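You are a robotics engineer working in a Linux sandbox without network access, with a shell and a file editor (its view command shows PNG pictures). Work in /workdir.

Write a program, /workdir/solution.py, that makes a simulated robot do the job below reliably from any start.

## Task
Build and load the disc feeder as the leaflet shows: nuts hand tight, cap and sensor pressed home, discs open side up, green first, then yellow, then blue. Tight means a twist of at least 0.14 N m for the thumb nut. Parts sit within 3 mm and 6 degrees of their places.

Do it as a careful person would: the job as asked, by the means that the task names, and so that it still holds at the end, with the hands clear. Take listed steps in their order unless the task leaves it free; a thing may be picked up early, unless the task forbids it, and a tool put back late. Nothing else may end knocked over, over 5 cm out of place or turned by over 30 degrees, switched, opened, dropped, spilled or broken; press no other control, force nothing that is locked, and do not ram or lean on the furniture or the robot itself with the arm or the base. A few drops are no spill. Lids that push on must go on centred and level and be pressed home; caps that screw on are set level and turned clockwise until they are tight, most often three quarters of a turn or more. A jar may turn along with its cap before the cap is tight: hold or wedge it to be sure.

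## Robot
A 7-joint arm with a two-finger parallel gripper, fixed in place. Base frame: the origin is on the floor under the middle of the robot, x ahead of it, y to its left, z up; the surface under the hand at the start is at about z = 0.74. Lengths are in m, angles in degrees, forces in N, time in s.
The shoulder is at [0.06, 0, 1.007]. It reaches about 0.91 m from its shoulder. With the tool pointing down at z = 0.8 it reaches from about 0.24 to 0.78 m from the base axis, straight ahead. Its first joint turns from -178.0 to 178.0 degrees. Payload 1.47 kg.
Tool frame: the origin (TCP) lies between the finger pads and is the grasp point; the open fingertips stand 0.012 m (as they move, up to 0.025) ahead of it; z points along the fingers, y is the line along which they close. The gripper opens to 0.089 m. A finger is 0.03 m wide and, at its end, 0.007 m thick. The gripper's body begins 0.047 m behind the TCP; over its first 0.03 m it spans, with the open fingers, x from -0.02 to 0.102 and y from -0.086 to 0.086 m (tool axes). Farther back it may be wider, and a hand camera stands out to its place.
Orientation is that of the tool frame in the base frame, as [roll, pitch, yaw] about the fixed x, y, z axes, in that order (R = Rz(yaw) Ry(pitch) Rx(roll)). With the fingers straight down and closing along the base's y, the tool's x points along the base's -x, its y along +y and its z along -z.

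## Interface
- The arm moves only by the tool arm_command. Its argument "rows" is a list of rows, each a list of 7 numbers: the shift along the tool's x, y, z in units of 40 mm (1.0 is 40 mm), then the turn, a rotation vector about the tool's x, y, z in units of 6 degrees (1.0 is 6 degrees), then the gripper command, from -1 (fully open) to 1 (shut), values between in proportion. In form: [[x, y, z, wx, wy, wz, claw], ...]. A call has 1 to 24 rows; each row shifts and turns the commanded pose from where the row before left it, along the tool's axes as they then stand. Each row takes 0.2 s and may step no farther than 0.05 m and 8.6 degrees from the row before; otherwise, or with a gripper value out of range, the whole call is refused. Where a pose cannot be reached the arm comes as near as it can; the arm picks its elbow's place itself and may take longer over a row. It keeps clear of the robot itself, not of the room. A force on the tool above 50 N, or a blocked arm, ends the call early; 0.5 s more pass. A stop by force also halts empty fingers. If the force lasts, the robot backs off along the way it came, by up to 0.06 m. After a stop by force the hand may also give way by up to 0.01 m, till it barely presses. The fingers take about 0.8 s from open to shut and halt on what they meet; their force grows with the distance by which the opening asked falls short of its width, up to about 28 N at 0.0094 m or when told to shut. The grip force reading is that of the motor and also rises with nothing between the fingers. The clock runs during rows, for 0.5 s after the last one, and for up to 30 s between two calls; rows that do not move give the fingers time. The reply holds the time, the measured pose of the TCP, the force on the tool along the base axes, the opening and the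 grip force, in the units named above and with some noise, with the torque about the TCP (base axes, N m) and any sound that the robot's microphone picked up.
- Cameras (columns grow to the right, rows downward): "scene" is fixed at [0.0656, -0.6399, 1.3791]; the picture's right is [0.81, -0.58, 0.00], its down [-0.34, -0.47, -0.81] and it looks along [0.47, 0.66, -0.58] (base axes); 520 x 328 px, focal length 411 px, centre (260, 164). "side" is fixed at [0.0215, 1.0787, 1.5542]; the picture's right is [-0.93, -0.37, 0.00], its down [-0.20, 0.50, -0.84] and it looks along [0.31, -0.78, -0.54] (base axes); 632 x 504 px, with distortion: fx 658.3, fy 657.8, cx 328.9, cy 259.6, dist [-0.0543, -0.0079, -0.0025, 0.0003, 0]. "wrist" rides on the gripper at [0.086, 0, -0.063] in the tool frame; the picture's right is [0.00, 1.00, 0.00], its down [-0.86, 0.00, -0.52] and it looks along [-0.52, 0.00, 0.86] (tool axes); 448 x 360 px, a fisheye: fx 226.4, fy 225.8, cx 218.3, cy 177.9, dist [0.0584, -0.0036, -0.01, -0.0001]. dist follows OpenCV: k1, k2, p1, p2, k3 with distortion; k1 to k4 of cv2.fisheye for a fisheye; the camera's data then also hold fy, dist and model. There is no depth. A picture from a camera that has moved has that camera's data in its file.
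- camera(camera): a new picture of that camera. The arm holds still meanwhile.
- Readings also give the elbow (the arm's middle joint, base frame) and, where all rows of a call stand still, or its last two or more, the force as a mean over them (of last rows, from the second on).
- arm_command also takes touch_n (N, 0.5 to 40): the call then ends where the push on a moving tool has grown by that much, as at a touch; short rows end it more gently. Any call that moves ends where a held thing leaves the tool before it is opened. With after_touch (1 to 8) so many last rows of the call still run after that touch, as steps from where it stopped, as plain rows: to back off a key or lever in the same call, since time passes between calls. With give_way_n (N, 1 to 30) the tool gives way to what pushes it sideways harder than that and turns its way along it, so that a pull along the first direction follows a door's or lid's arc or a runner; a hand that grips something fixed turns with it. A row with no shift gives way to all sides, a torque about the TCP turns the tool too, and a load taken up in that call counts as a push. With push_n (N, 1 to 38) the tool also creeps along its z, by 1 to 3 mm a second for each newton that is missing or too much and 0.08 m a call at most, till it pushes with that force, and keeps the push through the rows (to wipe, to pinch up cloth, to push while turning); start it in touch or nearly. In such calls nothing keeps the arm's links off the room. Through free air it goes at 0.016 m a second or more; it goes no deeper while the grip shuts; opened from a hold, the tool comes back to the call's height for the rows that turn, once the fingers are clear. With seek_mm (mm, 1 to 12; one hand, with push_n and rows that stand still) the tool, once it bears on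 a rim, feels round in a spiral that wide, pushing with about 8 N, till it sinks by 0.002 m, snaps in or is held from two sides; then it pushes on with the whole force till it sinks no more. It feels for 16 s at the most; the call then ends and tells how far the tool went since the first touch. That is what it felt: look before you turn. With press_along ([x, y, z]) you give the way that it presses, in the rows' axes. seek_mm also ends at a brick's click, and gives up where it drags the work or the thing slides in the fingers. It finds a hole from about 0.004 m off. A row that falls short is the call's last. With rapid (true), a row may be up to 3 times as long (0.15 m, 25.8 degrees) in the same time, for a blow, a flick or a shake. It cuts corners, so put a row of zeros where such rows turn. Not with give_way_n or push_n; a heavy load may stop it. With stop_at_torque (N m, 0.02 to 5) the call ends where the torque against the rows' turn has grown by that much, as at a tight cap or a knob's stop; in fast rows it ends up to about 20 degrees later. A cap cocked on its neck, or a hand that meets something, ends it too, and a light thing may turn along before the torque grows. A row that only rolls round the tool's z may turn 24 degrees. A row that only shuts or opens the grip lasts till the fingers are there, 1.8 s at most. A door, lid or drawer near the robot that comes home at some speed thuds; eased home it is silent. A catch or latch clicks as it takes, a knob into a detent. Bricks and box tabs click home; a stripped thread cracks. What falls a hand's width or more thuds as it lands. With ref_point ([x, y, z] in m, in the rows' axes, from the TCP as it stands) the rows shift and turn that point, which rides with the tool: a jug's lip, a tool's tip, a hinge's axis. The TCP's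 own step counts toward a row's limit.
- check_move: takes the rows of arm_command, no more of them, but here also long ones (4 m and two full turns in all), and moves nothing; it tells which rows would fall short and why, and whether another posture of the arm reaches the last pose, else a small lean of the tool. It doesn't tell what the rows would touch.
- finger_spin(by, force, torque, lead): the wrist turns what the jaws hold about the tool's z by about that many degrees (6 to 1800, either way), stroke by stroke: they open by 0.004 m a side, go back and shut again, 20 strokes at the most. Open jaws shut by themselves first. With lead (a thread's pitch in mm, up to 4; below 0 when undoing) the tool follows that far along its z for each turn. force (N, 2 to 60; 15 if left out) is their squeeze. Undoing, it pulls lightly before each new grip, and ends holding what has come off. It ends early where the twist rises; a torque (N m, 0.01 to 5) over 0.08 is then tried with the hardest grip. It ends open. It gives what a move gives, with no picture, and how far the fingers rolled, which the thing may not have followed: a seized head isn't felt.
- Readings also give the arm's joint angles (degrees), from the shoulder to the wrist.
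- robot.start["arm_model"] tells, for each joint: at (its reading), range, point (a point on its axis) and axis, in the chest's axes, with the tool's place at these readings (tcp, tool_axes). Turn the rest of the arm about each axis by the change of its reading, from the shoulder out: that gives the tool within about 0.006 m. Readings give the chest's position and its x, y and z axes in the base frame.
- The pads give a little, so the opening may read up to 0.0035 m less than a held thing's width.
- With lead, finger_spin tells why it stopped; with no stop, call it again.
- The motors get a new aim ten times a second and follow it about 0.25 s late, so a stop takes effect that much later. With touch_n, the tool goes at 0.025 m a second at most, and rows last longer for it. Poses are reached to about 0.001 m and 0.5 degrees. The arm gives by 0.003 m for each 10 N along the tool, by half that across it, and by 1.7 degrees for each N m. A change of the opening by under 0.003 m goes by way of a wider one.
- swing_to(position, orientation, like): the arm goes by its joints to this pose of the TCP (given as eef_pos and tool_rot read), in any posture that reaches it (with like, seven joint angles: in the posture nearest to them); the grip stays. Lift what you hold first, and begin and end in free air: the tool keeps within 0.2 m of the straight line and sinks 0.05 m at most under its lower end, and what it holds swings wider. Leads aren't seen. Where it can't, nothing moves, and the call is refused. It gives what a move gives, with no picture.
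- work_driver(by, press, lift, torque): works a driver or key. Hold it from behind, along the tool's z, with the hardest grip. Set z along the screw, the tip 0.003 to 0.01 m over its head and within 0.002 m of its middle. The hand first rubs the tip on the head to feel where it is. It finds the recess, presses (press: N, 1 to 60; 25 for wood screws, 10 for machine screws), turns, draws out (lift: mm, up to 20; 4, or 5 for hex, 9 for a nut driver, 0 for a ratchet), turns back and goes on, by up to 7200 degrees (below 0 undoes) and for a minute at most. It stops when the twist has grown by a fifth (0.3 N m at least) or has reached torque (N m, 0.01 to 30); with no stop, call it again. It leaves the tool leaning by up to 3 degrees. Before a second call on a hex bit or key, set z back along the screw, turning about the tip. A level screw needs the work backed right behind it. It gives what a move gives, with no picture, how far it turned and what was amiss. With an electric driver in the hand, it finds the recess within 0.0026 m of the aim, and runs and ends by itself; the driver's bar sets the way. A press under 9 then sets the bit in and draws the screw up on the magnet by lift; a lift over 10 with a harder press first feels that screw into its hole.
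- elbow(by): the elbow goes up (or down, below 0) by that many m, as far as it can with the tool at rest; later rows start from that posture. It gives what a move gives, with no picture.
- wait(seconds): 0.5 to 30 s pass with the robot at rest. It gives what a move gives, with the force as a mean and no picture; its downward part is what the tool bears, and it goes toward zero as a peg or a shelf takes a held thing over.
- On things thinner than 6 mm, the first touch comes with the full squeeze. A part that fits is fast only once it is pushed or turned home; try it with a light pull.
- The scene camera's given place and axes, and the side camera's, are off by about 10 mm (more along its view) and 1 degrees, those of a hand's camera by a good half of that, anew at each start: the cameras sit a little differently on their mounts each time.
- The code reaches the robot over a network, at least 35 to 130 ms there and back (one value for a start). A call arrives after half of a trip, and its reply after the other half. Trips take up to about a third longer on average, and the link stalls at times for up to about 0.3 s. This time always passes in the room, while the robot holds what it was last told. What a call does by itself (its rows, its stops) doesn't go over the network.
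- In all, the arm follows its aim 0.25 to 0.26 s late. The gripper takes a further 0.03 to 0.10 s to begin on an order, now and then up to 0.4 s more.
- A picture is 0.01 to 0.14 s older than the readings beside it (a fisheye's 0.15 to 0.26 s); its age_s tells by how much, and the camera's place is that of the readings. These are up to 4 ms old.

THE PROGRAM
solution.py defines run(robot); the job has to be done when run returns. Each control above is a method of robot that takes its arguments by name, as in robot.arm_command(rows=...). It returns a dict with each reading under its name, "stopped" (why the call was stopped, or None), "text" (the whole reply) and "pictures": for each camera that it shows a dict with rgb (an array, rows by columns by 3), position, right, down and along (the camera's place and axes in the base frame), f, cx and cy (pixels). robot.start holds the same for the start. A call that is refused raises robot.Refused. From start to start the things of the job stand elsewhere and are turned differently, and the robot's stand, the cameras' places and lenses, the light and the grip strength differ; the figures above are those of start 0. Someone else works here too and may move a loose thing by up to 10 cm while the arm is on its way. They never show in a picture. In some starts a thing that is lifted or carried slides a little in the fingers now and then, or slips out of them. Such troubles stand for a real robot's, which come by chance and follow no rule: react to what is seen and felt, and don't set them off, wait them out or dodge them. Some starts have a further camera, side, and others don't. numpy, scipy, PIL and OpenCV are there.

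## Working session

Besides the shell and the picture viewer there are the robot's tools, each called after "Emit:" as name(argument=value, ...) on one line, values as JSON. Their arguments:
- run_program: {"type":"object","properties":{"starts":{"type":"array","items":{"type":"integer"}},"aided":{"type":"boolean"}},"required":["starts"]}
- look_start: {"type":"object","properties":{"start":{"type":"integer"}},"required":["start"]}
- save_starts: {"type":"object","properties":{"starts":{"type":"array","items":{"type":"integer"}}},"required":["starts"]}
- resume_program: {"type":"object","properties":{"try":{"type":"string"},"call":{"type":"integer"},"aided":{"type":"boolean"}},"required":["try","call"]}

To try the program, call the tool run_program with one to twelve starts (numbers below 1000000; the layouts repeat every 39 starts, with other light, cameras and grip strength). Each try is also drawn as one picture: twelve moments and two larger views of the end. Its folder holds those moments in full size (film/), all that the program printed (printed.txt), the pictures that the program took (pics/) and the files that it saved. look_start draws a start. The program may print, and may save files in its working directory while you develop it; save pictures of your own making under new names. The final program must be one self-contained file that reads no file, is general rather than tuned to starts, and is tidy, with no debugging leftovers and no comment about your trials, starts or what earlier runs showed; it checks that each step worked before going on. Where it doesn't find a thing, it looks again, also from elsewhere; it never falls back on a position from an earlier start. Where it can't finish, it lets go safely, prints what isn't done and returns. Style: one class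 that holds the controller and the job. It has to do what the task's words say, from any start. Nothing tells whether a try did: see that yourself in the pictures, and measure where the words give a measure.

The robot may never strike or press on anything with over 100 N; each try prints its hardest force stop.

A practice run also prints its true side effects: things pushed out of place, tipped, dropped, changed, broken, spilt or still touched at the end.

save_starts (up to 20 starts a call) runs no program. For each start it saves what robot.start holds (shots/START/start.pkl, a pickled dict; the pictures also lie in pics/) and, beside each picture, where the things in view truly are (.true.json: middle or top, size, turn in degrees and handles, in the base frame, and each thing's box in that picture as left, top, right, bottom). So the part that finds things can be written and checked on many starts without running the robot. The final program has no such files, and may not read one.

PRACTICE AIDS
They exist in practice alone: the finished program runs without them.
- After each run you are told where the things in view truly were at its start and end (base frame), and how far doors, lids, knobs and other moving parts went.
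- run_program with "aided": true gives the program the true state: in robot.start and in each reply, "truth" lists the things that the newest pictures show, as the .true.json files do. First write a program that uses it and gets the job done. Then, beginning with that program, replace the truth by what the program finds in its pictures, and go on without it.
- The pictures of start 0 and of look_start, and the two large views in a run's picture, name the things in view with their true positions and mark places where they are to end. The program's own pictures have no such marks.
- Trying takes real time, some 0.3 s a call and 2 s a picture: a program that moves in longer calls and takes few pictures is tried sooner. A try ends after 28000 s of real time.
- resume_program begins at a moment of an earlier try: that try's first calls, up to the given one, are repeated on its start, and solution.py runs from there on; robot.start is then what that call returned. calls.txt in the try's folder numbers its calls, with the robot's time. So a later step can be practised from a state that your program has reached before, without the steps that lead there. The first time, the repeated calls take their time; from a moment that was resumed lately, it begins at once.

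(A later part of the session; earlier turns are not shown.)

```bash
cd /workdir; wc -l dev/src/*; cat dev/src/6_job*
```

```text
   84 dev/src/1_geometry.py
  230 dev/src/2_shapes.py
  194 dev/src/3_vision.py
  173 dev/src/4_search.py
  281 dev/src/5_plan.py
  747 dev/src/6_job.py
 1709 total

# ------------------------------------------------------------------------------------------------ job

STRAY = 2.1  # The lowest disc is put right if it is seen to lie this far off its place.


class Assembler:
    """Controls the arm and does the job.

    A LookupError tells of a mishap after which a step is tried again. A RuntimeError ends the job.
    """

    def __init__(self, robot):
        self.robot = robot
        self.reading = robot.start
        self.aim = self.tool  # the commanded pose
        self.opening = OPEN  # the commanded opening
        self.mount = MOUNT  # the hand camera's pose on the tool
        self.feeder = None
        self.bench_colour = None
        self.leaflet = []  # as (model, pose), like the furniture
        self.furniture = []
        self.places = {}  # the pose of each part
        self.left = list(PARTS)  # the parts still to be fitted; the first is in work
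        self.views = []  # close views of the part in work as it now lies
        self.misses = []  # tool poses at which a grip on it has failed
        self.fast = False  # whether it is known to be fastened, or needs no fastening
        self.held, self.in_hand, self.width = None, None, None

    # The state of things

    @property
    def tool(self):
        turn = Rotation.from_euler('xyz', self.reading['tool_rot'], degrees=True).as_rotvec(degrees=True)
        return frame(1000 * np.array(self.reading['eef_pos']), turn)

    @property
    def gap(self):
        return 1000 * self.reading['finger_gap']

    @property
    def bench(self):
        return self.feeder[2, 3]

    def loose_parts(self):
        """The parts that lie about, as (model, pose)."""
        return [(PARTS[name].model, pose) for name, pose in self.places.items() if name in self.left[1:]]

    def things(self, but=None, leaflet=True):
        """What stands on the bench, as (model, pose)."""
        parts = [(PARTS[name].model, pose) for name, pose in self.places.items() if name not in (but, self.held)]
        return self.furniture + parts + (self.leaflet if leaflet else [])

    def ground(self, but):
        """A function that gives the height of what a part would lie on."""
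        return skyline(self.things(but, leaflet=False), self.bench)

    def is_sunk(self, name, pose):
        """Whether a part at this pose would reach into the bench or into another thing."""
        points = apply(pose, PARTS[name].corners)
        return min(points[:, 2].min() - self.bench, clearance(points, self.things(but=name), 0)) < -4

    def is_over_seat(self, name):
        return name in self.places and distance(self.places[name], self.feeder @ PARTS[name].goal) < 25

    # Moving

    def move(self, poses, **options):
        """Sends the tool through the poses, a row each. Only a move by feel may stop early."""
        claw = float(np.clip(1 - 2 * self.opening / OPEN, -1, 1))
        for first in range(0, len(poses), 24):
            batch = [self.aim] + poses[first:first + 24]
            steps = [inverse(a) @ b for a, b in zip(batch, batch[1:])]
            rows = [np.r_[step[:3, 3] / 40, turn_of(step) / 6, claw].round(6).tolist() for step in steps]
            self.reading = self.robot.arm_command(rows=rows, **options)
            error = inverse(self.tool) @ batch[-1]
            early = self.reading['stopped'] or np.linalg.norm(np.r_[error[:3, 3], 2 * turn_of(error)]) > 10
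            self.aim = self.tool if early or 'push_n' in options else batch[-1]
            if early and not options:
                raise LookupError(self.reading['stopped'] or 'the arm fell short')
            if early:
                return

    def set_fingers(self, opening):
        self.opening = min(opening, OPEN)
        self.move([self.aim] * 2)

    def swing(self, pose, like=None):
        """Goes to a pose by the joints, which is more exact than going by rows."""
        like = self.reading['joint angles'] if like is None else like.tolist()
        angles = Rotation.from_matrix(pose[:3, :3]).as_euler('xyz', degrees=True)
        try:
            self.reading = self.robot.swing_to(position=(pose[:3, 3] / 1000).tolist(), orientation=angles.tolist(),
                                               like=like)
        except self.robot.Refused:
            return self.move(line(self.aim, pose, 10))
        self.aim = self.tool if self.reading['stopped'] else pose
        if self.reading['stopped'] or np.linalg.norm(self.reading['contact_force']) > 6:
            raise LookupError(self.reading['stopped'] or 'the hand touched something')

    def press(self, rows, **options):
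        """Pushes straight down with the tool otherwise at rest."""
        self.move([self.aim] * rows, press_along=(-self.aim[2, :3]).tolist(), **options)

    def travel(self, end, lowest=0):
        """Goes to a pose over and round everything, no higher than need be or than lowest asks."""
        first, last = solve(self.aim, self.reading['joint angles'])[0], solve(end, posture(end))[0]
        cargo = apply(self.in_hand, PARTS[self.held].corners) if self.held else np.zeros((0, 3))
        near = skyline(self.things(leaflet=False), self.bench + lowest, 18)
        astray = skyline(self.loose_parts(), self.bench, 110)  # Loose parts may have been moved.
        skylines = (lambda points: np.maximum(near(points), astray(points) - 5), near,
                    skyline(self.things(), self.bench + lowest, 18))
        detours = sorted(product((0, 50, -50, 100, -100, 170, 250), (0, 55, -55)), key=np.linalg.norm)
        for top_near, detour in product(skylines, detours):
            poses, likes = zip(*arc(first, last, *detour))
            if min(map(room_to_mast, poses)) < min(room_to_mast(self.aim), room_to_mast(end), 1) - 1:
                continue
            clouds = [np.vstack([hull(pose, self.gap), apply(pose, cargo)]) for pose in poses]
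            along = np.cumsum([0] + [distance(a, b) + 1 for a, b in zip(poses, poses[1:])])
            own = np.array([pose[2, 3] for pose in poses])
            heights = own + [(top_near(cloud) - cloud[:, 2]).max() + (24 if self.held else 12) for cloud in clouds]
            floor = np.r_[own[0], own[1:-1] * (not self.held), own[-1]]
            lifts = (np.maximum(heights, floor) - 0.7 * np.abs(along[:, None] - along)).max(1) - own
            needed = min(clearance(clouds[k], self.leaflet, 12) for k in (0, -1)) - 2
            if all(clearance(cloud + (0, 0, lift), self.leaflet, 12) > needed for cloud, lift in zip(clouds, lifts)):
                way = [(raised(pose, lift), like) for pose, lift, like in zip(poses, lifts, likes)]
                way = ([(pose, first) for pose in line(self.aim, way[0][0], 12)] + way
                       + [(pose, last) for pose in line(way[-1][0], end, 12)])
                track, misses = zip(*(solve(pose, like, 5) for pose, like in way))
                if max(misses) < 8:
                    for angles in bends([first, *track, last])[:-1]:
                        self.swing(forward(angles)[0], angles)
                    return self.swing(end, last)
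        raise LookupError('there is no clear way for the hand')

    # Looking

    def look(self):
        self.reading = self.robot.wait(seconds=0.5)
        view = make_view(self.robot.camera(camera='wrist')['pictures']['wrist'], self.tool, self.gap)
        view.pose = view.tool @ self.mount
        return view

    def hover(self, tool, lowest):
        """Opens the empty hand and takes it as near to a pose as reach and room allow, elbow up."""
        tool = about(SHOULDER, level(0, 0, 0, min(room_to_mast(tool) - 2, 0))) @ tool
        outward = level(0, 0, 0, azimuth(tool[:3, 3]))[:3, 0]
        for shift, lift in sorted(product(range(-450, 300, 15), range(0, 240, 20)), key=lambda way: np.hypot(*way)):
            pose = frame(outward * shift + (0, 0, lift)) @ tool
            if in_reach(pose, 5) and clearance(hull(pose, self.gap, OPEN), self.things(), 13) > 12:
                if solve(pose, posture(pose))[1] < 0.5:
                    self.travel(pose, lowest)
                    return self.set_fingers(OPEN) if self.opening < OPEN else None
        raise LookupError('there is no room for the hand')

    def look_from(self, eye, tilt, twist=0, back=0):
        """A view from a point or from so far behind it, or else from where the hand gets to."""
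        try:
            self.hover(hand(eye, azimuth(eye) + twist, tilt) @ frame(-apply(MOUNT, (0, 0, back))), 150)
        except LookupError as mishap:
            self.recover(mishap)
        return self.look()

    def survey(self):
        """Views of the whole work place."""
        return [self.look_from(apply(self.feeder, (x, y, 390)), tilt)
                for side, y, tilt in ((1, 30, 8), (-1, 120, 36)) for x in side * np.arange(-360, 361, 180)]

    def find_feeder(self):
        """Finds the feeder and calibrates the hand camera on it. Returns a survey."""
        views = [make_view(picture, self.tool if name == 'wrist' else None, self.gap)
                 for name, picture in self.robot.start['pictures'].items()]
        self.move(line(self.aim, raised(self.aim, max(1090 - self.aim[2, 3], 0)), 30))
        for tilt in (20, 40, None):
            self.feeder = max((search(FEEDER, 17, [view], level(350, 0, 740), (450, 650), np.arange(0, 360, 3),
                                      cell=3.5)[0] for view in views), key=lambda sighting: sighting[0])[1]
            views = self.survey()
            if self.calibrate(views):
                return views
            if tilt:
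                views = [self.look_from(apply(level(*SHOULDER, angle), (450, 0, 160)), tilt) for angle in range(-90, 91, 30)]
        raise RuntimeError('the feeder was not found')

    def calibrate(self, views):
        feeder = calibrate(views, self.feeder)
        if feeder is not None:
            self.feeder, self.mount = feeder, inverse(views[0].tool) @ views[0].pose
        return feeder is not None

    def find_furniture(self, views):
        feet = search(LEAFLET_FOOT, 2, views, self.feeder @ level(0, 230, 0), (280, 180), np.arange(-36, 37, 2),
                      painter(self.bench_colour, PAPER), cell=3, count=5)
        found = max((fit(LEAFLET, foot @ level(0, 96.5, 0), views, (20, 10, 0.1, 0.1, 0.1, 2), reaches=(8, 5, 3, 2))
                     for _, foot in feet), key=lambda result: result.support)
        self.note('leaflet', found.support, (inverse(self.feeder) @ found.pose)[:3, 3])
        self.leaflet = [(LEAFLET, found.pose)] if found.support > 0.3 else []
        self.furniture = [(FEEDER, self.feeder)]
        for model, count in ((DEEP_TRAY, 1), (TRAY, 3)):
            for score, pose in search(model, model.high[2], views, self.feeder, (620, 240), np.arange(-90, 90, 2.5),
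                                      screens=self.leaflet, cell=4, count=count):
                if score > 0.77 and all(distance(pose, other) > 150 for _, other in self.furniture):
                    self.furniture.append((model, fit_widely(model, pose, views, self.leaflet).pose))

    def follow_trays(self, views):
        """Corrects the places of the trays that the views show: they are loose and may have shifted."""
        for k, (model, pose) in list(enumerate(self.furniture))[1:]:
            old = fit(model, pose, views, np.full(6, 0.01), self.leaflet, reaches=(1.5,))
            new = fit_widely(model, pose, views, self.leaflet)
            self.note('tray', k, old.support, new.support, new.merit, distance(pose, new.pose))
            if new.merit > 40 and new.support > old.support + 0.15:
                self.furniture[k] = model, new.pose

    def explore(self):
        """Finds the feeder, the furniture and the parts."""
        views = self.find_feeder()
        ring = [(x, y, 0) for x in range(-200, 201, 8) for y in range(-130, 131, 8) if abs(x) > 170 or abs(y) > 95]
        self.bench_colour = np.median(np.vstack([colours(view, apply(self.feeder, ring)) for view in views]), axis=0)
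        self.find_furniture(views)
        close = [self.look_from(apply(self.feeder, (x, -20, 20)), tilt, twist, 235)
                 for x, twist, tilt in ((0, -90, 0), (-40, 0, 20), (50, 0, -5), (0, 90, 0))]
        if not self.calibrate(views + close):
            raise RuntimeError('the feeder could not be measured')
        self.find_furniture(views)
        for name in sorted(PARTS, key=lambda name: PARTS[name].reversible):
            for pose in self.spot_upright(name, views):
                self.places[name] = pose

    def spot_upright(self, name, views):
        """Searches a survey for a part that stands upright. Returns a list with its pose, or an empty one."""
        part, others, ground, found = PARTS[name], self.things(but=name), self.ground(name), []
        top = 14 if part.model is CYLINDER else 2 * part.core[2]
        for score, pose in search(part.model, top, views, self.feeder @ level(0, 30, 2), (540, 340),
                                  np.arange(0, part.period or 1, 4), painter(self.bench_colour, part.paint),
                                  self.leaflet, count=4):
            pose = raised(pose, ground(pose[:3, 3]) - pose[2, 3])
            if score > 0.28 and pose[2, 3] < self.bench + 15 and clearance(apply(pose, [(0, 0, 9)]), others, 4) > 3:
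                best = max((fit(part.model, pose @ level(0, 0, 0, turn), views, (3, 3, 0.5, 0.1, 0.1, 3), others,
                                reaches=(3, 2, 1.5)) for turn in ((-2, 0, 2) if part.period else (0,))),
                           key=lambda result: result.support)
                found.append((score * best.support, best.pose))
        self.note('spot', name, np.array([rating for rating, _ in found]))
        rating, pose = max(found, key=lambda result: result[0], default=(0, None))
        return [pose] if rating > part.least else []

    def credit(self, name, pose, views):
        """How far the colours in the views speak for a part at this pose."""
        part, others = PARTS[name], self.things(but=name)
        colour = likeness(part.model, pose, views, painter(self.bench_colour, part.paint), others)
        return np.sqrt(colour) * (not self.is_sunk(name, pose))

    def spot_fallen(self, name, views, centres):
        """Searches tiles for a part that lies any way up. Returns poses, the likeliest first."""
        part, others, paint = PARTS[name], self.things(but=name), painter(self.bench_colour, PARTS[name].paint)
        rummage = rummager(part.model, part.middle, views, paint, self.ground(name), others)
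        tiles = sorted(((rummage(centre, part.flats, 2) + [(0, None)], centre) for centre in centres),
                       key=lambda tile: -tile[0][0][0])
        sightings = [sighting for found, _ in tiles[:8] for sighting in found[:-1]]
        sightings += [sighting for _, centre in tiles[:4] for sighting in rummage(centre, part.attitudes, 4)]
< truncated lines 267-460 >
...facing: abs(twist_of(facing)))
        self.hover(tool @ frame((0, 0, -way_in(part, in_hand, width) - 45)), 95)
        self.inspect(name)
        self.misses.pop()
        for _ in range(3):
            in_hand, width, spare = self.plan_grip(name)
            self.note('grip', in_hand[:3, 3], turn_of(in_hand), width, spare, 'twist', twist_of(self.places[name] @ inverse(in_hand)), 'lean', 180 - lean_of(self.places[name] @ inverse(in_hand)))
            before = self.places[name]
            self.reach_for(name, in_hand, width, spare)
            self.inspect(name)
            if not part.period:
                self.places[name] = self.places[name] @ level(0, 0, 0, yaw_of(inverse(self.places[name]) @ before))
            if np.abs(apply(self.places[name], part.corners) - apply(before, part.corners)).max() < 6:
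                return in_hand, width, spare
            self.note('replan')
        raise LookupError(f'the {name} lies otherwise than it seemed')

    def pick(self, name, in_hand, width, spare):
        """Grips the part that the hand is over, measures it and lifts it. Lets go of one that is fast."""
        part, place = PARTS[name], self.places[name]
        tool, back = place @ inverse(in_hand), frame((0, 0, -way_in(part, in_hand, width)))
        self.swing(tool @ back)
        self.move(line(self.aim, tool, 8), touch_n=6)
        if np.linalg.norm((self.tool - tool)[:3, 3]) > 3.5:
            self.move(line(self.aim, tool @ back, 10))
            raise LookupError(f'the fingers met something on the way to the {name}')
        self.set_fingers(width - 12)
        if abs(self.gap - width) > 3.5:
            self.set_fingers(width + spare)
            self.move(line(self.aim, tool @ back, 10))
            raise LookupError(f'the fingers missed the {name}')
        self.held, self.width, self.views = name, self.gap, []
        self.in_hand = frame((inverse(self.tool) @ place)[:3, 3] * (1, 0, 1) + in_hand[:3, 3] * (0, 1, 0), turn_of(in_hand))
        view = self.look()
        found = fit(part.model, view.tool @ self.in_hand, [view], (1.5, 0.5, 0.05, 0.1, 0.1, 0.3), self.things(),
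                    (3, 1.5, 1.5), self.pads())
        self.note('gripped', found.support, (inverse(view.tool) @ found.pose - self.in_hand)[:3, 3], (self.tool - tool)[:3, 3])
        self.in_hand = inverse(view.tool) @ found.pose
        self.move(line(self.aim, raised(self.aim, 12), 4), touch_n=14)
        if self.reading['stopped']:
            self.release(name, spare)
            if not self.is_over_seat(name):
                raise LookupError(f'the {name} did not come up')
            self.fast = part.model is not NUT
        self.misses.pop()

    def pads(self):
        """An upright frame where the fingers touch the held part, with y the way they close."""
        points, tip = apply(self.in_hand, PARTS[self.held].corners), fingertip(self.width)
        touching = points[(np.abs(points[:, 0]) < 16) & (points[:, 2] < tip) & (np.abs(points[:, 1]) > self.width / 2 - 2)]
        centre = touching.mean(0) if len(touching) else (0, 0, tip - 7)
        return level(*apply(self.tool, centre), azimuth(self.tool[:3, 3]) + twist_of(self.tool))

    def check_hold(self):
        """Measures how the held part now lies in the fingers. Returns how far it has slid, or None if unseen."""
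        view, part, others, pads = self.look(), PARTS[self.held], self.things(), self.pads()
        if abs(self.gap - self.width) > 4:
            raise LookupError(f'the {self.held} has left the fingers')
        rolls = (0, -12, 12) if part.model is CYLINDER else (0,)

        def best_of(turns, slack):
            starts = [pads @ frame((0, 0, -down), turn) @ inverse(pads) @ view.tool @ self.in_hand
                      for down in (0, 3, 6, 9) for turn in turns]
            return max((fit(part.model, start, [view], slack, others, (5, 3, 1.5, 1.5), pads) for start in starts),
                       key=lambda found: found.support)

        steady = best_of([(0, 0, 0)], (0.05, 0.1, 3, 0.05, 0.05, 0.05))
        turned = best_of([(roll, pitch, 0) for roll in rolls for pitch in (0, -7, 7, -14, 14)],
                         (0.2, 0.2, 3, max(rolls) + 0.2, 5, max(rolls) / 4 + 0.2))
        found = turned if turned.support > steady.support + 0.06 else steady
        for f in (steady, turned): self.note('hold', f.support, (inverse(view.tool) @ f.pose - self.in_hand)[:3, 3], turn_of(inverse(view.tool) @ f.pose @ inverse(self.in_hand)), '<' if f is found else '')
        if found.support < 0.3:
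            return None
        if part.model is SENSOR:
            other_way = found.pose @ level(0, 0, 0, 180)
            if blot_factor(SENSOR, other_way, [view], others) > 1.5 * blot_factor(SENSOR, found.pose, [view], others):
                found.pose = other_way
        before, self.in_hand = self.in_hand, inverse(view.tool) @ found.pose
        return np.abs(apply(self.in_hand, part.corners) - apply(before, part.corners)).max()

    def release(self, name, spare):
        """Opens the fingers and draws them back."""
        self.places[name], back = self.tool @ self.in_hand, way_in(PARTS[name], self.in_hand, self.width)
        self.held = None
        self.set_fingers(self.width + spare)
        self.move(line(self.aim, self.aim @ frame((0, 0, -back)), 10))

    def park(self, name):
        """Sets the held part down, as near to upright as the hand can turn it."""
        tool = self.plan_parking(name)
        self.travel(raised(tool, 18))
        if (self.check_hold() or 0) > 1:
            tool = self.plan_parking(name)
            self.travel(raised(tool, 18))
        self.note('park', tool[:3, 3], 'lean', 180 - lean_of(tool), 'part lean', lean_of(tool @ self.in_hand))
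        self.move(line(self.aim, raised(tool, -1), 4), touch_n=3)
        self.release(name, 14)
        self.places[name] = plain_pose(PARTS[name], laid_flat(PARTS[name], self.places[name], self.ground(name)))

    def bring(self, name):
        """Carries the held part to just over its seat. Returns its goal, or None if the grip won't do."""
        entry = PARTS[name].entry
        for height in (15, 3, 3, 3, 3):
            goal = self.plan_goal(name, self.in_hand, self.width)
            if goal is None:
                return None
            tool = raised(goal, entry + height) @ inverse(self.in_hand)
            if height > 3 or np.linalg.norm(turn_of(inverse(self.aim) @ tool)) > 20:
                self.travel(raised(tool, 15 - height))
            if height == 3:
                self.swing(tool)
            slid = self.check_hold()
            if slid is None:
                return None
            if height == 3 and slid < 1:
                return goal
        return None

    def seat(self, name, goal):
        """Feeds the held part onto its seat by feel. Returns whether it got there."""
        part = PARTS[name]
        proud = 7.1 if part.model is NUT else 3.5 if part.snaps else 1.5

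        def is_down():
            if abs(self.gap - self.width) > 4:
                raise LookupError(f'the {name} has left the fingers')
            self.note('seat', (self.in_hand - inverse(self.tool) @ goal)[:3, 3] * (1, 1, -1), 'snap' in self.reading['text'])
            if part.snaps and 'snap' in self.reading['text']:
                self.fast = True
            return (self.tool @ self.in_hand - goal)[2, 3] < proud or part.snaps and self.fast

        if part.model is DISC:
            self.move(line(self.aim, goal @ inverse(self.in_hand), 4), touch_n=4)
        else:
            self.press(6 + part.entry // 2, push_n=6)
        if is_down():
            return True
        self.press(6, push_n=12 if part.snaps else 8, seek_mm=3)
        return is_down()

    def point_at(self, point):
        """Takes the shut fingers to just over a point on the feeder. Returns the pose in which they touch it."""
        tool = min((self.feeder @ hand(np.add(point, (0, 0, fingertip(0))), yaw) for yaw in (90, -90)),
                   key=lambda tool: abs(twist_of(tool)))
        self.set_fingers(0)
        self.travel(raised(tool, 30))
        self.swing(raised(tool, 5))
        return tool

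    def press_home(self, name):
        """Presses on the top of a part that snaps on. Returns whether it went home."""
        tool = self.point_at(apply(PARTS[name].goal, (0, 0, PARTS[name].model.high[2])))
        self.move(line(self.aim, raised(tool, -15), 1), touch_n=28)
        home = 'snap' in self.reading['text'] or -3 < (self.tool - tool)[2, 3] < 0
        self.note('snapped', (self.tool - tool)[:3, 3], 'snap' in self.reading['text'])
        self.move(line(self.aim, raised(tool, 12), 6), touch_n=15)
        return home

    def tighten(self, name):
        """Screws down a nut that sits on its stud. Returns whether it came tight."""
        stud = apply(self.feeder @ PARTS[name].goal, (0, 0, 3 + fingertip(22)))
        self.set_fingers(32)
        self.travel(hand(stud + (0, 0, 25), azimuth(stud)))
        for height in (6, 3, 1, 0, 0, 0):
            self.swing(hand(stud + (0, 0, height), azimuth(stud) + twist_of(self.aim)))
            self.reading = self.robot.finger_spin(by=1440, force=25, torque=0.2, lead=1.0)
            self.aim, self.opening = self.tool, self.gap
            self.note('spun', self.tool[:3, 3] - stud, self.reading['text'].split('\n')[-1][:200])
            if self.reading['stopped']:
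                break
        tight = 'twist' in (self.reading['stopped'] or '')
        self.move(line(self.aim, raised(self.aim, 30), 10))
        return tight

    def put(self, name):
        """Fits the held part and lets it go. Returns False if it has to be gripped anew."""
        for _ in range(2):
            goal = self.bring(name)
            if goal is None:
                break
            if self.seat(name, goal):
                self.release(name, 45 if PARTS[name].model is DISC else 9)
                return True
            self.move(line(self.aim, raised(goal, PARTS[name].entry + 15) @ inverse(self.in_hand), 8), touch_n=20)
        return False

    def recover(self, mishap):
        """Takes stock after a mishap."""
        print(f'Trying again: {mishap}.')
        self.note('MISHAP', mishap)
        self.reading = self.robot.wait(seconds=0.5)
        self.aim = self.tool
        if self.held and abs(self.gap - self.width) > 4:
            self.places[self.held], self.held = self.tool @ self.in_hand, None
        self.move(line(self.aim, raised(self.aim, 12), 6), touch_n=15)

    def install(self, name):
        """Gets a part into its place, wherever it lies and whatever befalls it on the way."""
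        part, lost = PARTS[name], name not in self.places
        self.views, self.misses, self.fast = [], [], not (part.snaps or part.model is NUT)
        for _ in range(16):
            try:
                if lost:
                    if self.fast and self.is_over_seat(name) and self.is_home(name):
                        return
                    self.find(name)
                    lost = False
                if not self.held:
                    self.pick(name, *self.approach(name))
                if self.held and not self.put(name):
                    self.park(name)
                    continue
                if not self.fast:
                    self.fast = self.press_home(name) if part.snaps else self.tighten(name)
                self.opening = OPEN
                self.move(line(self.aim, raised(self.aim, 25), 12))
                if self.fast and self.is_home(name):
                    return
                lost, self.fast = True, not (part.snaps or part.model is NUT)
            except LookupError as mishap:
                self.recover(mishap)
                lost = not self.held
        raise RuntimeError(f'the {name} could not be fitted')

    def take_off(self, name):
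        """Takes a part off the feeder and stands it aside."""
        self.views, self.misses = [], []
        for _ in range(4):
            try:
                if not self.held:
                    if not self.is_home(name):
                        return self.find(name)
                    grip = self.plan_grip(name)
                    self.reach_for(name, *grip)
                    self.pick(name, *grip)
                if self.held:
                    return self.park(name)
            except LookupError as mishap:
                self.recover(mishap)
        raise RuntimeError(f'the {name} could not be taken off')

    def slide(self, name):
        """Draws the lowest disc toward its place with the shut fingers, through the bore of the bridge."""
        offset = apply(inverse(self.feeder @ PARTS[name].goal), self.places[name][:3, 3])[:2]
        x, y = offset * (1 + 0.8 / np.linalg.norm(offset))  # The fingers give a little before the disc follows.
        start = np.clip(x - 4 * np.sign(x), -6, 6)
        self.point_at(apply(PARTS[name].goal, (start, 0, 24)))
        self.press(7, push_n=4)
        self.note('pressed', x, y)
        end = frame(self.feeder[:3, :3] @ (np.clip(start - x, -6, 6) - start, -y, 0)) @ self.aim
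        self.move(line(self.aim, end, 1.5), push_n=4)
        self.move(line(self.aim, raised(self.aim, 35), 8))

    def centre(self, name):
        """If the lowest disc has bounced along the channel, takes the tube off again and puts the disc right."""
        goal = self.feeder @ PARTS[name].goal
        if distance(self.places[name], goal) < STRAY:
            return
        self.left.insert(0, 'tube')
        self.take_off('tube')
        for _ in range(4):
            try:
                self.slide(name)
                if self.is_loaded(name) and distance(self.places[name], goal) < 0.8 * STRAY:
                    return
            except LookupError as mishap:
                self.recover(mishap)
        print(f'The {name} still lies {distance(self.places[name], goal):.1f} mm off its place.')

    def withdraw(self):
        """Sets down what is still held, and takes the hand clear."""
        try:
            if self.held:
                self.park(self.held)
        except (LookupError, RuntimeError):
            if abs(self.gap - self.width) < 4:
                self.move(line(self.aim, raised(self.aim, self.bench - self.aim[2, 3]), 8), touch_n=3)
            self.set_fingers(self.width + 14)
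        self.move(line(self.aim, raised(self.aim, 70), 20), touch_n=15)

    def work(self):
        try:
            self.explore()
            while self.left:
                self.install(self.left[0])
                if self.left.pop(0) == 'green disc':
                    self.centre('green disc')
        except (LookupError, RuntimeError) as trouble:
            print(f'Stopped: {trouble}. Not fitted: {", ".join(self.left)}.')
        else:
            print('The feeder is built and loaded.')
        self.withdraw()


def run(robot):
    Assembler(robot).work()
```

```bash
cd /workdir; cat dev/build.sh; ls runs | tail -30
```

```text
#!/bin/sh
# build.sh            -> dev/sol.py only
# build.sh dev [drops seed] -> solution.py with logging (drops: python set of part names)
# build.sh final      -> solution.py clean
cd /workdir; cat dev/src/[0-9]_*.py > dev/sol.py
if [ "$1" = dev ]; then sed "s/DROPSET/${2:-set()}/;s/SEED/${3:-0}/" dev/debug.py | cat dev/sol.py - > solution.py; fi
if [ "$1" = final ]; then grep -v 'self\.note(' dev/sol.py > solution.py; fi
printf '\n\nAssembler.note = lambda self, *w: None\n' >> dev/sol.py
026_start12
026_start14
026_start17
026_start2
026_start7
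027_start42
027_start43
027_start44
027_start46
027_start47
027_start50
027_start52
027_start54
027_start57
027_start60
027_start70
027_start76
028_start4
029_start39
029_start45
029_start48
029_start55
029_start58
029_start59
029_start61
029_start62
029_start63
029_start64
029_start65
029_start82
```

```bash
cd /workdir; sed -n 262,465p dev/src/6_job.py
```

```text
    def search_near(self, name, pose):
        """Looks from all sides for a part near a pose. Notes its place and tells whether it did."""
        model, middle = PARTS[name].model, np.r_[pose[:2, 3], self.bench + 20]
        views = [self.look_from(middle, tilt, twist, 260) for twist, tilt in ((-120, 0), (0, 0), (0, 35), (120, 0))]
        self.follow_trays(views)
        tiles = [middle[:2] + TILE * np.array(step) for step in product(range(-2, 3), repeat=2)]
        results = [self.settle(name, guess, views) for guess in self.spot_fallen(name, views, tiles)[:3]]
        self.note('fallen', name, [(round(f.support, 2), round(f.merit / len(model.edges), 2), round(self.credit(name, f.pose, views), 2), apply(f.pose, PARTS[name].middle).round(), round(lean_of(f.pose))) for f in results])
        for found in sorted(results, key=lambda found: -found.merit * self.credit(name, found.pose, views))[:1]:
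            if found.support > 0.42 and found.merit > 0.055 * len(model.edges) and self.credit(name, found.pose, views) > 0.25:
                self.places[name], self.views = found.pose, views
                return True
        return False

    def find(self, name):
        """Searches for a part that isn't where it was: first near there, then all over the bench."""
        if name in self.places and self.search_near(name, self.places.pop(name)):
            return
        views, tried = self.survey(), []
        tiles = [self.feeder[:2, 3] + TILE * np.array(step) for step in product(range(-11, 12), repeat=2)]
        tiles = [centre for centre in tiles if (np.abs(apply(inverse(self.feeder), (*centre, 0))[:2] - (0, 50)) < (560, 350)).all()]
        for guess in self.spot_upright(name, views) + self.spot_fallen(name, views, tiles):
            if len(tried) < 4 and all(distance(guess, other) > 80 for other in tried):
                tried.append(guess)
                if self.search_near(name, guess):
                    return
        raise RuntimeError(f'the {name} was not found')

    def settle(self, name, guess, views):
        """The best fit of a part near a guess, flat on the ground if that fits and the right way round."""
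        part, others, ground = PARTS[name], self.things(but=name), self.ground(name)

        def lay(start):
            flat, free = (fit(part.model, pose, views, slack, others, (5, 3, 2, 1.5), frame(apply(pose, part.middle)))
                          for pose, slack in ((laid_flat(part, start, ground), (4, 4, 0.3, 0.1, 0.1, 5)),
                                              (start, (4, 4, 3, 4, 4, 5))))
            propped = np.ptp(ground(apply(free.pose, part.corners))) > 2 or abs(lean_of(free.pose) - lean_of(flat.pose)) > 11
            higher = abs(apply(free.pose, part.middle)[2] - apply(flat.pose, part.middle)[2]) > 2.5
            found = free if free.support > flat.support + (0.07 if propped else 0.2 if higher else 1) else flat
            found.merit *= blot_factor(part.model, found.pose, views, others) * (not self.is_sunk(name, found.pose))
            return found

        def shuffle(start, step):
            return max((lay(frame(step * shift) @ start) for shift in SHIFTS), key=lambda found: found.merit)

        best = shuffle(plain_pose(part, shuffle(guess, 5).pose), 1.5)
        rivals = sorted((lay(best.pose @ twin) for twin in part.twins), key=lambda found: -found.merit)
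        rival = max((shuffle(found.pose, 2) for found in rivals[:3]), key=lambda found: found.merit, default=best)
        self.note('settle', name, best.support, best.merit, 'rival', rival.support, rival.merit, 'lean', lean_of(best.pose), lean_of(rival.pose), (best.pose - guess)[:3, 3])
        best = rival if rival.merit > best.merit + (0.25 if part.model.blots else 0.05) * abs(best.merit) else best
        best.pose = plain_pose(part, best.pose)
        return best

    def inspect(self, name):
        """Looks at a loose part from where the hand is, and corrects its place."""
        model = PARTS[name].model
        self.views.append(self.look())
        pose = self.settle(name, self.places[name], self.views).pose
        newest = fit(model, pose, self.views[-1:], np.full(6, 0.01), self.things(but=name), reaches=(1.5,))
        self.note('newest', newest.support)
        if newest.support < 0.33:
            raise LookupError(f'the {name} is not where it was')
        self.places[name] = pose

    def is_home(self, name):
        """Looks whether a part sits in its place on the feeder."""
        part, goal = PARTS[name], self.feeder @ PARTS[name].goal
        if part.model is DISC:
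            return self.is_loaded(name)
        for twist in (None, -70, 70):
            view = self.look() if twist is None else self.look_from(apply(goal, part.middle), 0, twist, 200)
            found = fit(part.model, goal, [view], (0.5, 0.5, 3, 1, 1, 1), self.things(but=name))
            error = np.r_[(inverse(goal) @ found.pose)[:3, 3], lean_of(found.pose)]
            self.note('home', name, found.support, error)
            if found.support > 0.35 and (np.abs(error) < (2, 2, 3, 4)).all():
                self.places[name] = goal
                return True
        return False

    def is_loaded(self, name):
        """Looks down the tube whether a disc lies on its layer, open side up, and notes where."""
        goal = self.feeder @ PARTS[name].goal
        screens = [(model, pose) for model, pose in self.things(but=name) if not model.clear]
        for height in (232, 250, 275):
            view = self.look_from(apply(self.feeder, (STUD_X, 0, height)), 10)
            found = max((fit(DISC, goal @ frame((x, 0, 0)), [view], (2, 1, 3, 1, 1, 1), screens)
                         for x in range(-9, 10, 3)), key=lambda found: found.support)
            self.note('home', name, found.support, (inverse(goal) @ found.pose)[:3, 3], lean_of(found.pose))
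            if found.support > 0.48 and abs(found.pose[2, 3] - goal[2, 3]) < 6 and lean_of(found.pose) < 4:
                self.places[name] = level(*found.pose[:2, 3], goal[2, 3])
                return True
        return False

    # Planning

    def rate(self, name, pose, in_hand, width, spares):
        """How well the hand fits round a part at a pose, and by how much it best opens there.

        Returns None where it doesn't fit or can't get.
        """
        part, others, tool = PARTS[name], self.things(but=name), pose @ inverse(in_hand)
        back = tool @ frame((0, 0, -way_in(part, in_hand, width)))
        doubt = sum(np.linalg.norm((tool - miss)[:3, 3]) < 7 and abs(tool[:3, 1] @ miss[:3, 1]) > 0.92
                    for miss in self.misses)
        if doubt > 1 or not (in_reach(tool) and in_reach(back) and in_reach(raised(tool, 70))):
            return None
        options = []
        for spare in spares:
            gap = min(width + spare, OPEN)
            points, opened = hull(tool, width, gap), hull(tool, gap)
            if points[:, 2].min() > self.bench + 1 and clearance(np.r_[points, hull(back, gap)], others, 2) > 1:
                room = min(clearance(opened, [(part.model, pose)], 9), clearance(points + (0, 0, 7), others, 9))
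                options += [(room + spare / 50, spare)] if room > 1.5 else []
        if not options:
            return None
        room, spare = max(options)
        angles, miss = solve(tool, posture(tool))
        if miss > 0.5:
            return None
        strain = np.abs(angles[2::2]) @ (1, 0.5, 0.5) / 15 + max(stretch(tool) - 620, 0) / 10
        seen = in_sight(SimpleNamespace(pose=back @ MOUNT, tool=None), apply(pose, part.corners[::8]), others).mean()
        return room - strain + 8 * seen - 8 * (doubt + 1), spare

    def plan_grip(self, name):
        """Chooses a grip on a loose part: its pose in the hand, the width and the spare opening."""
        part, place, spares = PARTS[name], self.places[name], (7, 12, 20)
        floor = min(self.ground(name)(apply(place, part.middle)), apply(place, part.corners)[:, 2].min() + 0.5)
        for fitting in (True, False) if lean_of(place) < 20 else (False,):
            best, choice = -np.inf, None
            for cost, in_hand, width in fitting_grips(part) if fitting else righting_grips(part, place, floor):
                rating = self.rate(name, place, in_hand, width, spares) if 20 - cost > best else None
                if rating and 2 * rating[0] - cost > best:
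                    if not fitting or self.plan_goal(name, in_hand, width) is not None:
                        best, choice = 2 * rating[0] - cost, (in_hand, width, rating[1])
            if choice:
                return choice
        self.misses = []
        raise LookupError(f'the hand has no room to grip the {name}')

    def plan_goal(self, name, in_hand, width):
        """The pose in which to let a part go on the feeder with this grip, or None if there is none."""
        part, options = PARTS[name], []
        for turn in range(0, 360, part.period or 15):
            goal = self.feeder @ raised(part.goal, part.fall) @ level(0, 0, 0, turn)
            tool = goal @ inverse(in_hand)
            if abs(tool[2, 1]) < 0.35 and -0.5 < tool[2, 0] < 0.7 and tool[2, 2] < 0:
                rating = self.rate(name, goal, in_hand, width, (9,))
                # A disc tends to bounce the way the fingers open, so they should open across the channel.
                lengthwise = abs(tool[:3, 1] @ self.feeder[:3, 0]) * (part.model is DISC)
                options += [(rating[0] - 20 * lengthwise, goal)] if rating else []
        return max(options, key=lambda option: option[0], default=(0, None))[1]

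    def plan_parking(self, name):
        """The tool's pose for setting the held part down where it can be gripped again."""
        part, others = PARTS[name], self.things()
        release, options = plan_release(part, self.in_hand, self.width)[1], []
        height_at, *skylines = (skyline(others, self.bench, margin) for margin in (0, 9, 21, 36))
        for spot in apply(self.feeder, list(product(range(-420, 421, 20), range(-160, 201, 20), [0]))):
            spot[2] = height_at(spot)
            for twist in (0, -35, 35, -70, 70) if 270 < radius_of(spot) < 660 and spot[2] < self.bench + 6 else ():
                tool = level(*spot, azimuth(spot) + twist) @ release
                footprint = apply(tool @ self.in_hand, part.corners)
                room = sum(top_near(footprint).max() < spot[2] + 2.5 for top_near in skylines)
                if room and in_reach(tool, 8) and in_reach(raised(tool, 70), 8):
                    options.append((8 * room + 8 * (spot[2] > self.bench + 2) - distance(tool, self.aim) / 30
                                    - abs(twist) / 7 - abs(radius_of(spot) - 500) / 25, tool))
        for _, tool in sorted(options, key=lambda option: -option[0]):
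            if (clearance(hull(raised(tool, 7), self.width, min(self.width + 14, OPEN)), others, 8) > 7
                    and solve(tool, posture(tool))[1] < 0.5):
                return tool
        raise RuntimeError(f'there is no room to set the {name} down')

    # Handling

    def reach_for(self, name, in_hand, width, spare):
        """Takes the hand to where its fingers, opened for this grip, are just clear of a part."""
        tool = self.places[name] @ inverse(in_hand)
        self.misses.append(tool)  # It counts as a miss until the part is lifted.
        self.set_fingers(width + spare)
        self.travel(tool @ frame((0, 0, -way_in(PARTS[name], in_hand, width))))

    def approach(self, name):
        """Takes the hand to a loose part, looking at it on the way. Returns the grip, as plan_grip does."""
        part = PARTS[name]
        in_hand, width, spare = self.plan_grip(name)
        tool = self.places[name] @ inverse(in_hand)
        self.misses.append(tool)
        if part.model is SENSOR and lean_of(self.places[name]) < 20 and tool[2, 2] < -0.99:
            tool = min((self.places[name] @ inverse(grip) for _, grip, _ in fitting_grips(part)[:2]),
                       key=lambda facing: abs(twist_of(facing)))
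        self.hover(tool @ frame((0, 0, -way_in(part, in_hand, width) - 45)), 95)
        self.inspect(name)
        self.misses.pop()
        for _ in range(3):
            in_hand, width, spare = self.plan_grip(name)
            self.note('grip', in_hand[:3, 3], turn_of(in_hand), width, spare, 'twist', twist_of(self.places[name] @ inverse(in_hand)), 'lean', 180 - lean_of(self.places[name] @ inverse(in_hand)))
            before = self.places[name]
            self.reach_for(name, in_hand, width, spare)
            self.inspect(name)
            if not part.period:
                self.places[name] = self.places[name] @ level(0, 0, 0, yaw_of(inverse(self.places[name]) @ before))
            if np.abs(apply(self.places[name], part.corners) - apply(before, part.corners)).max() < 6:
                return in_hand, width, spare
```

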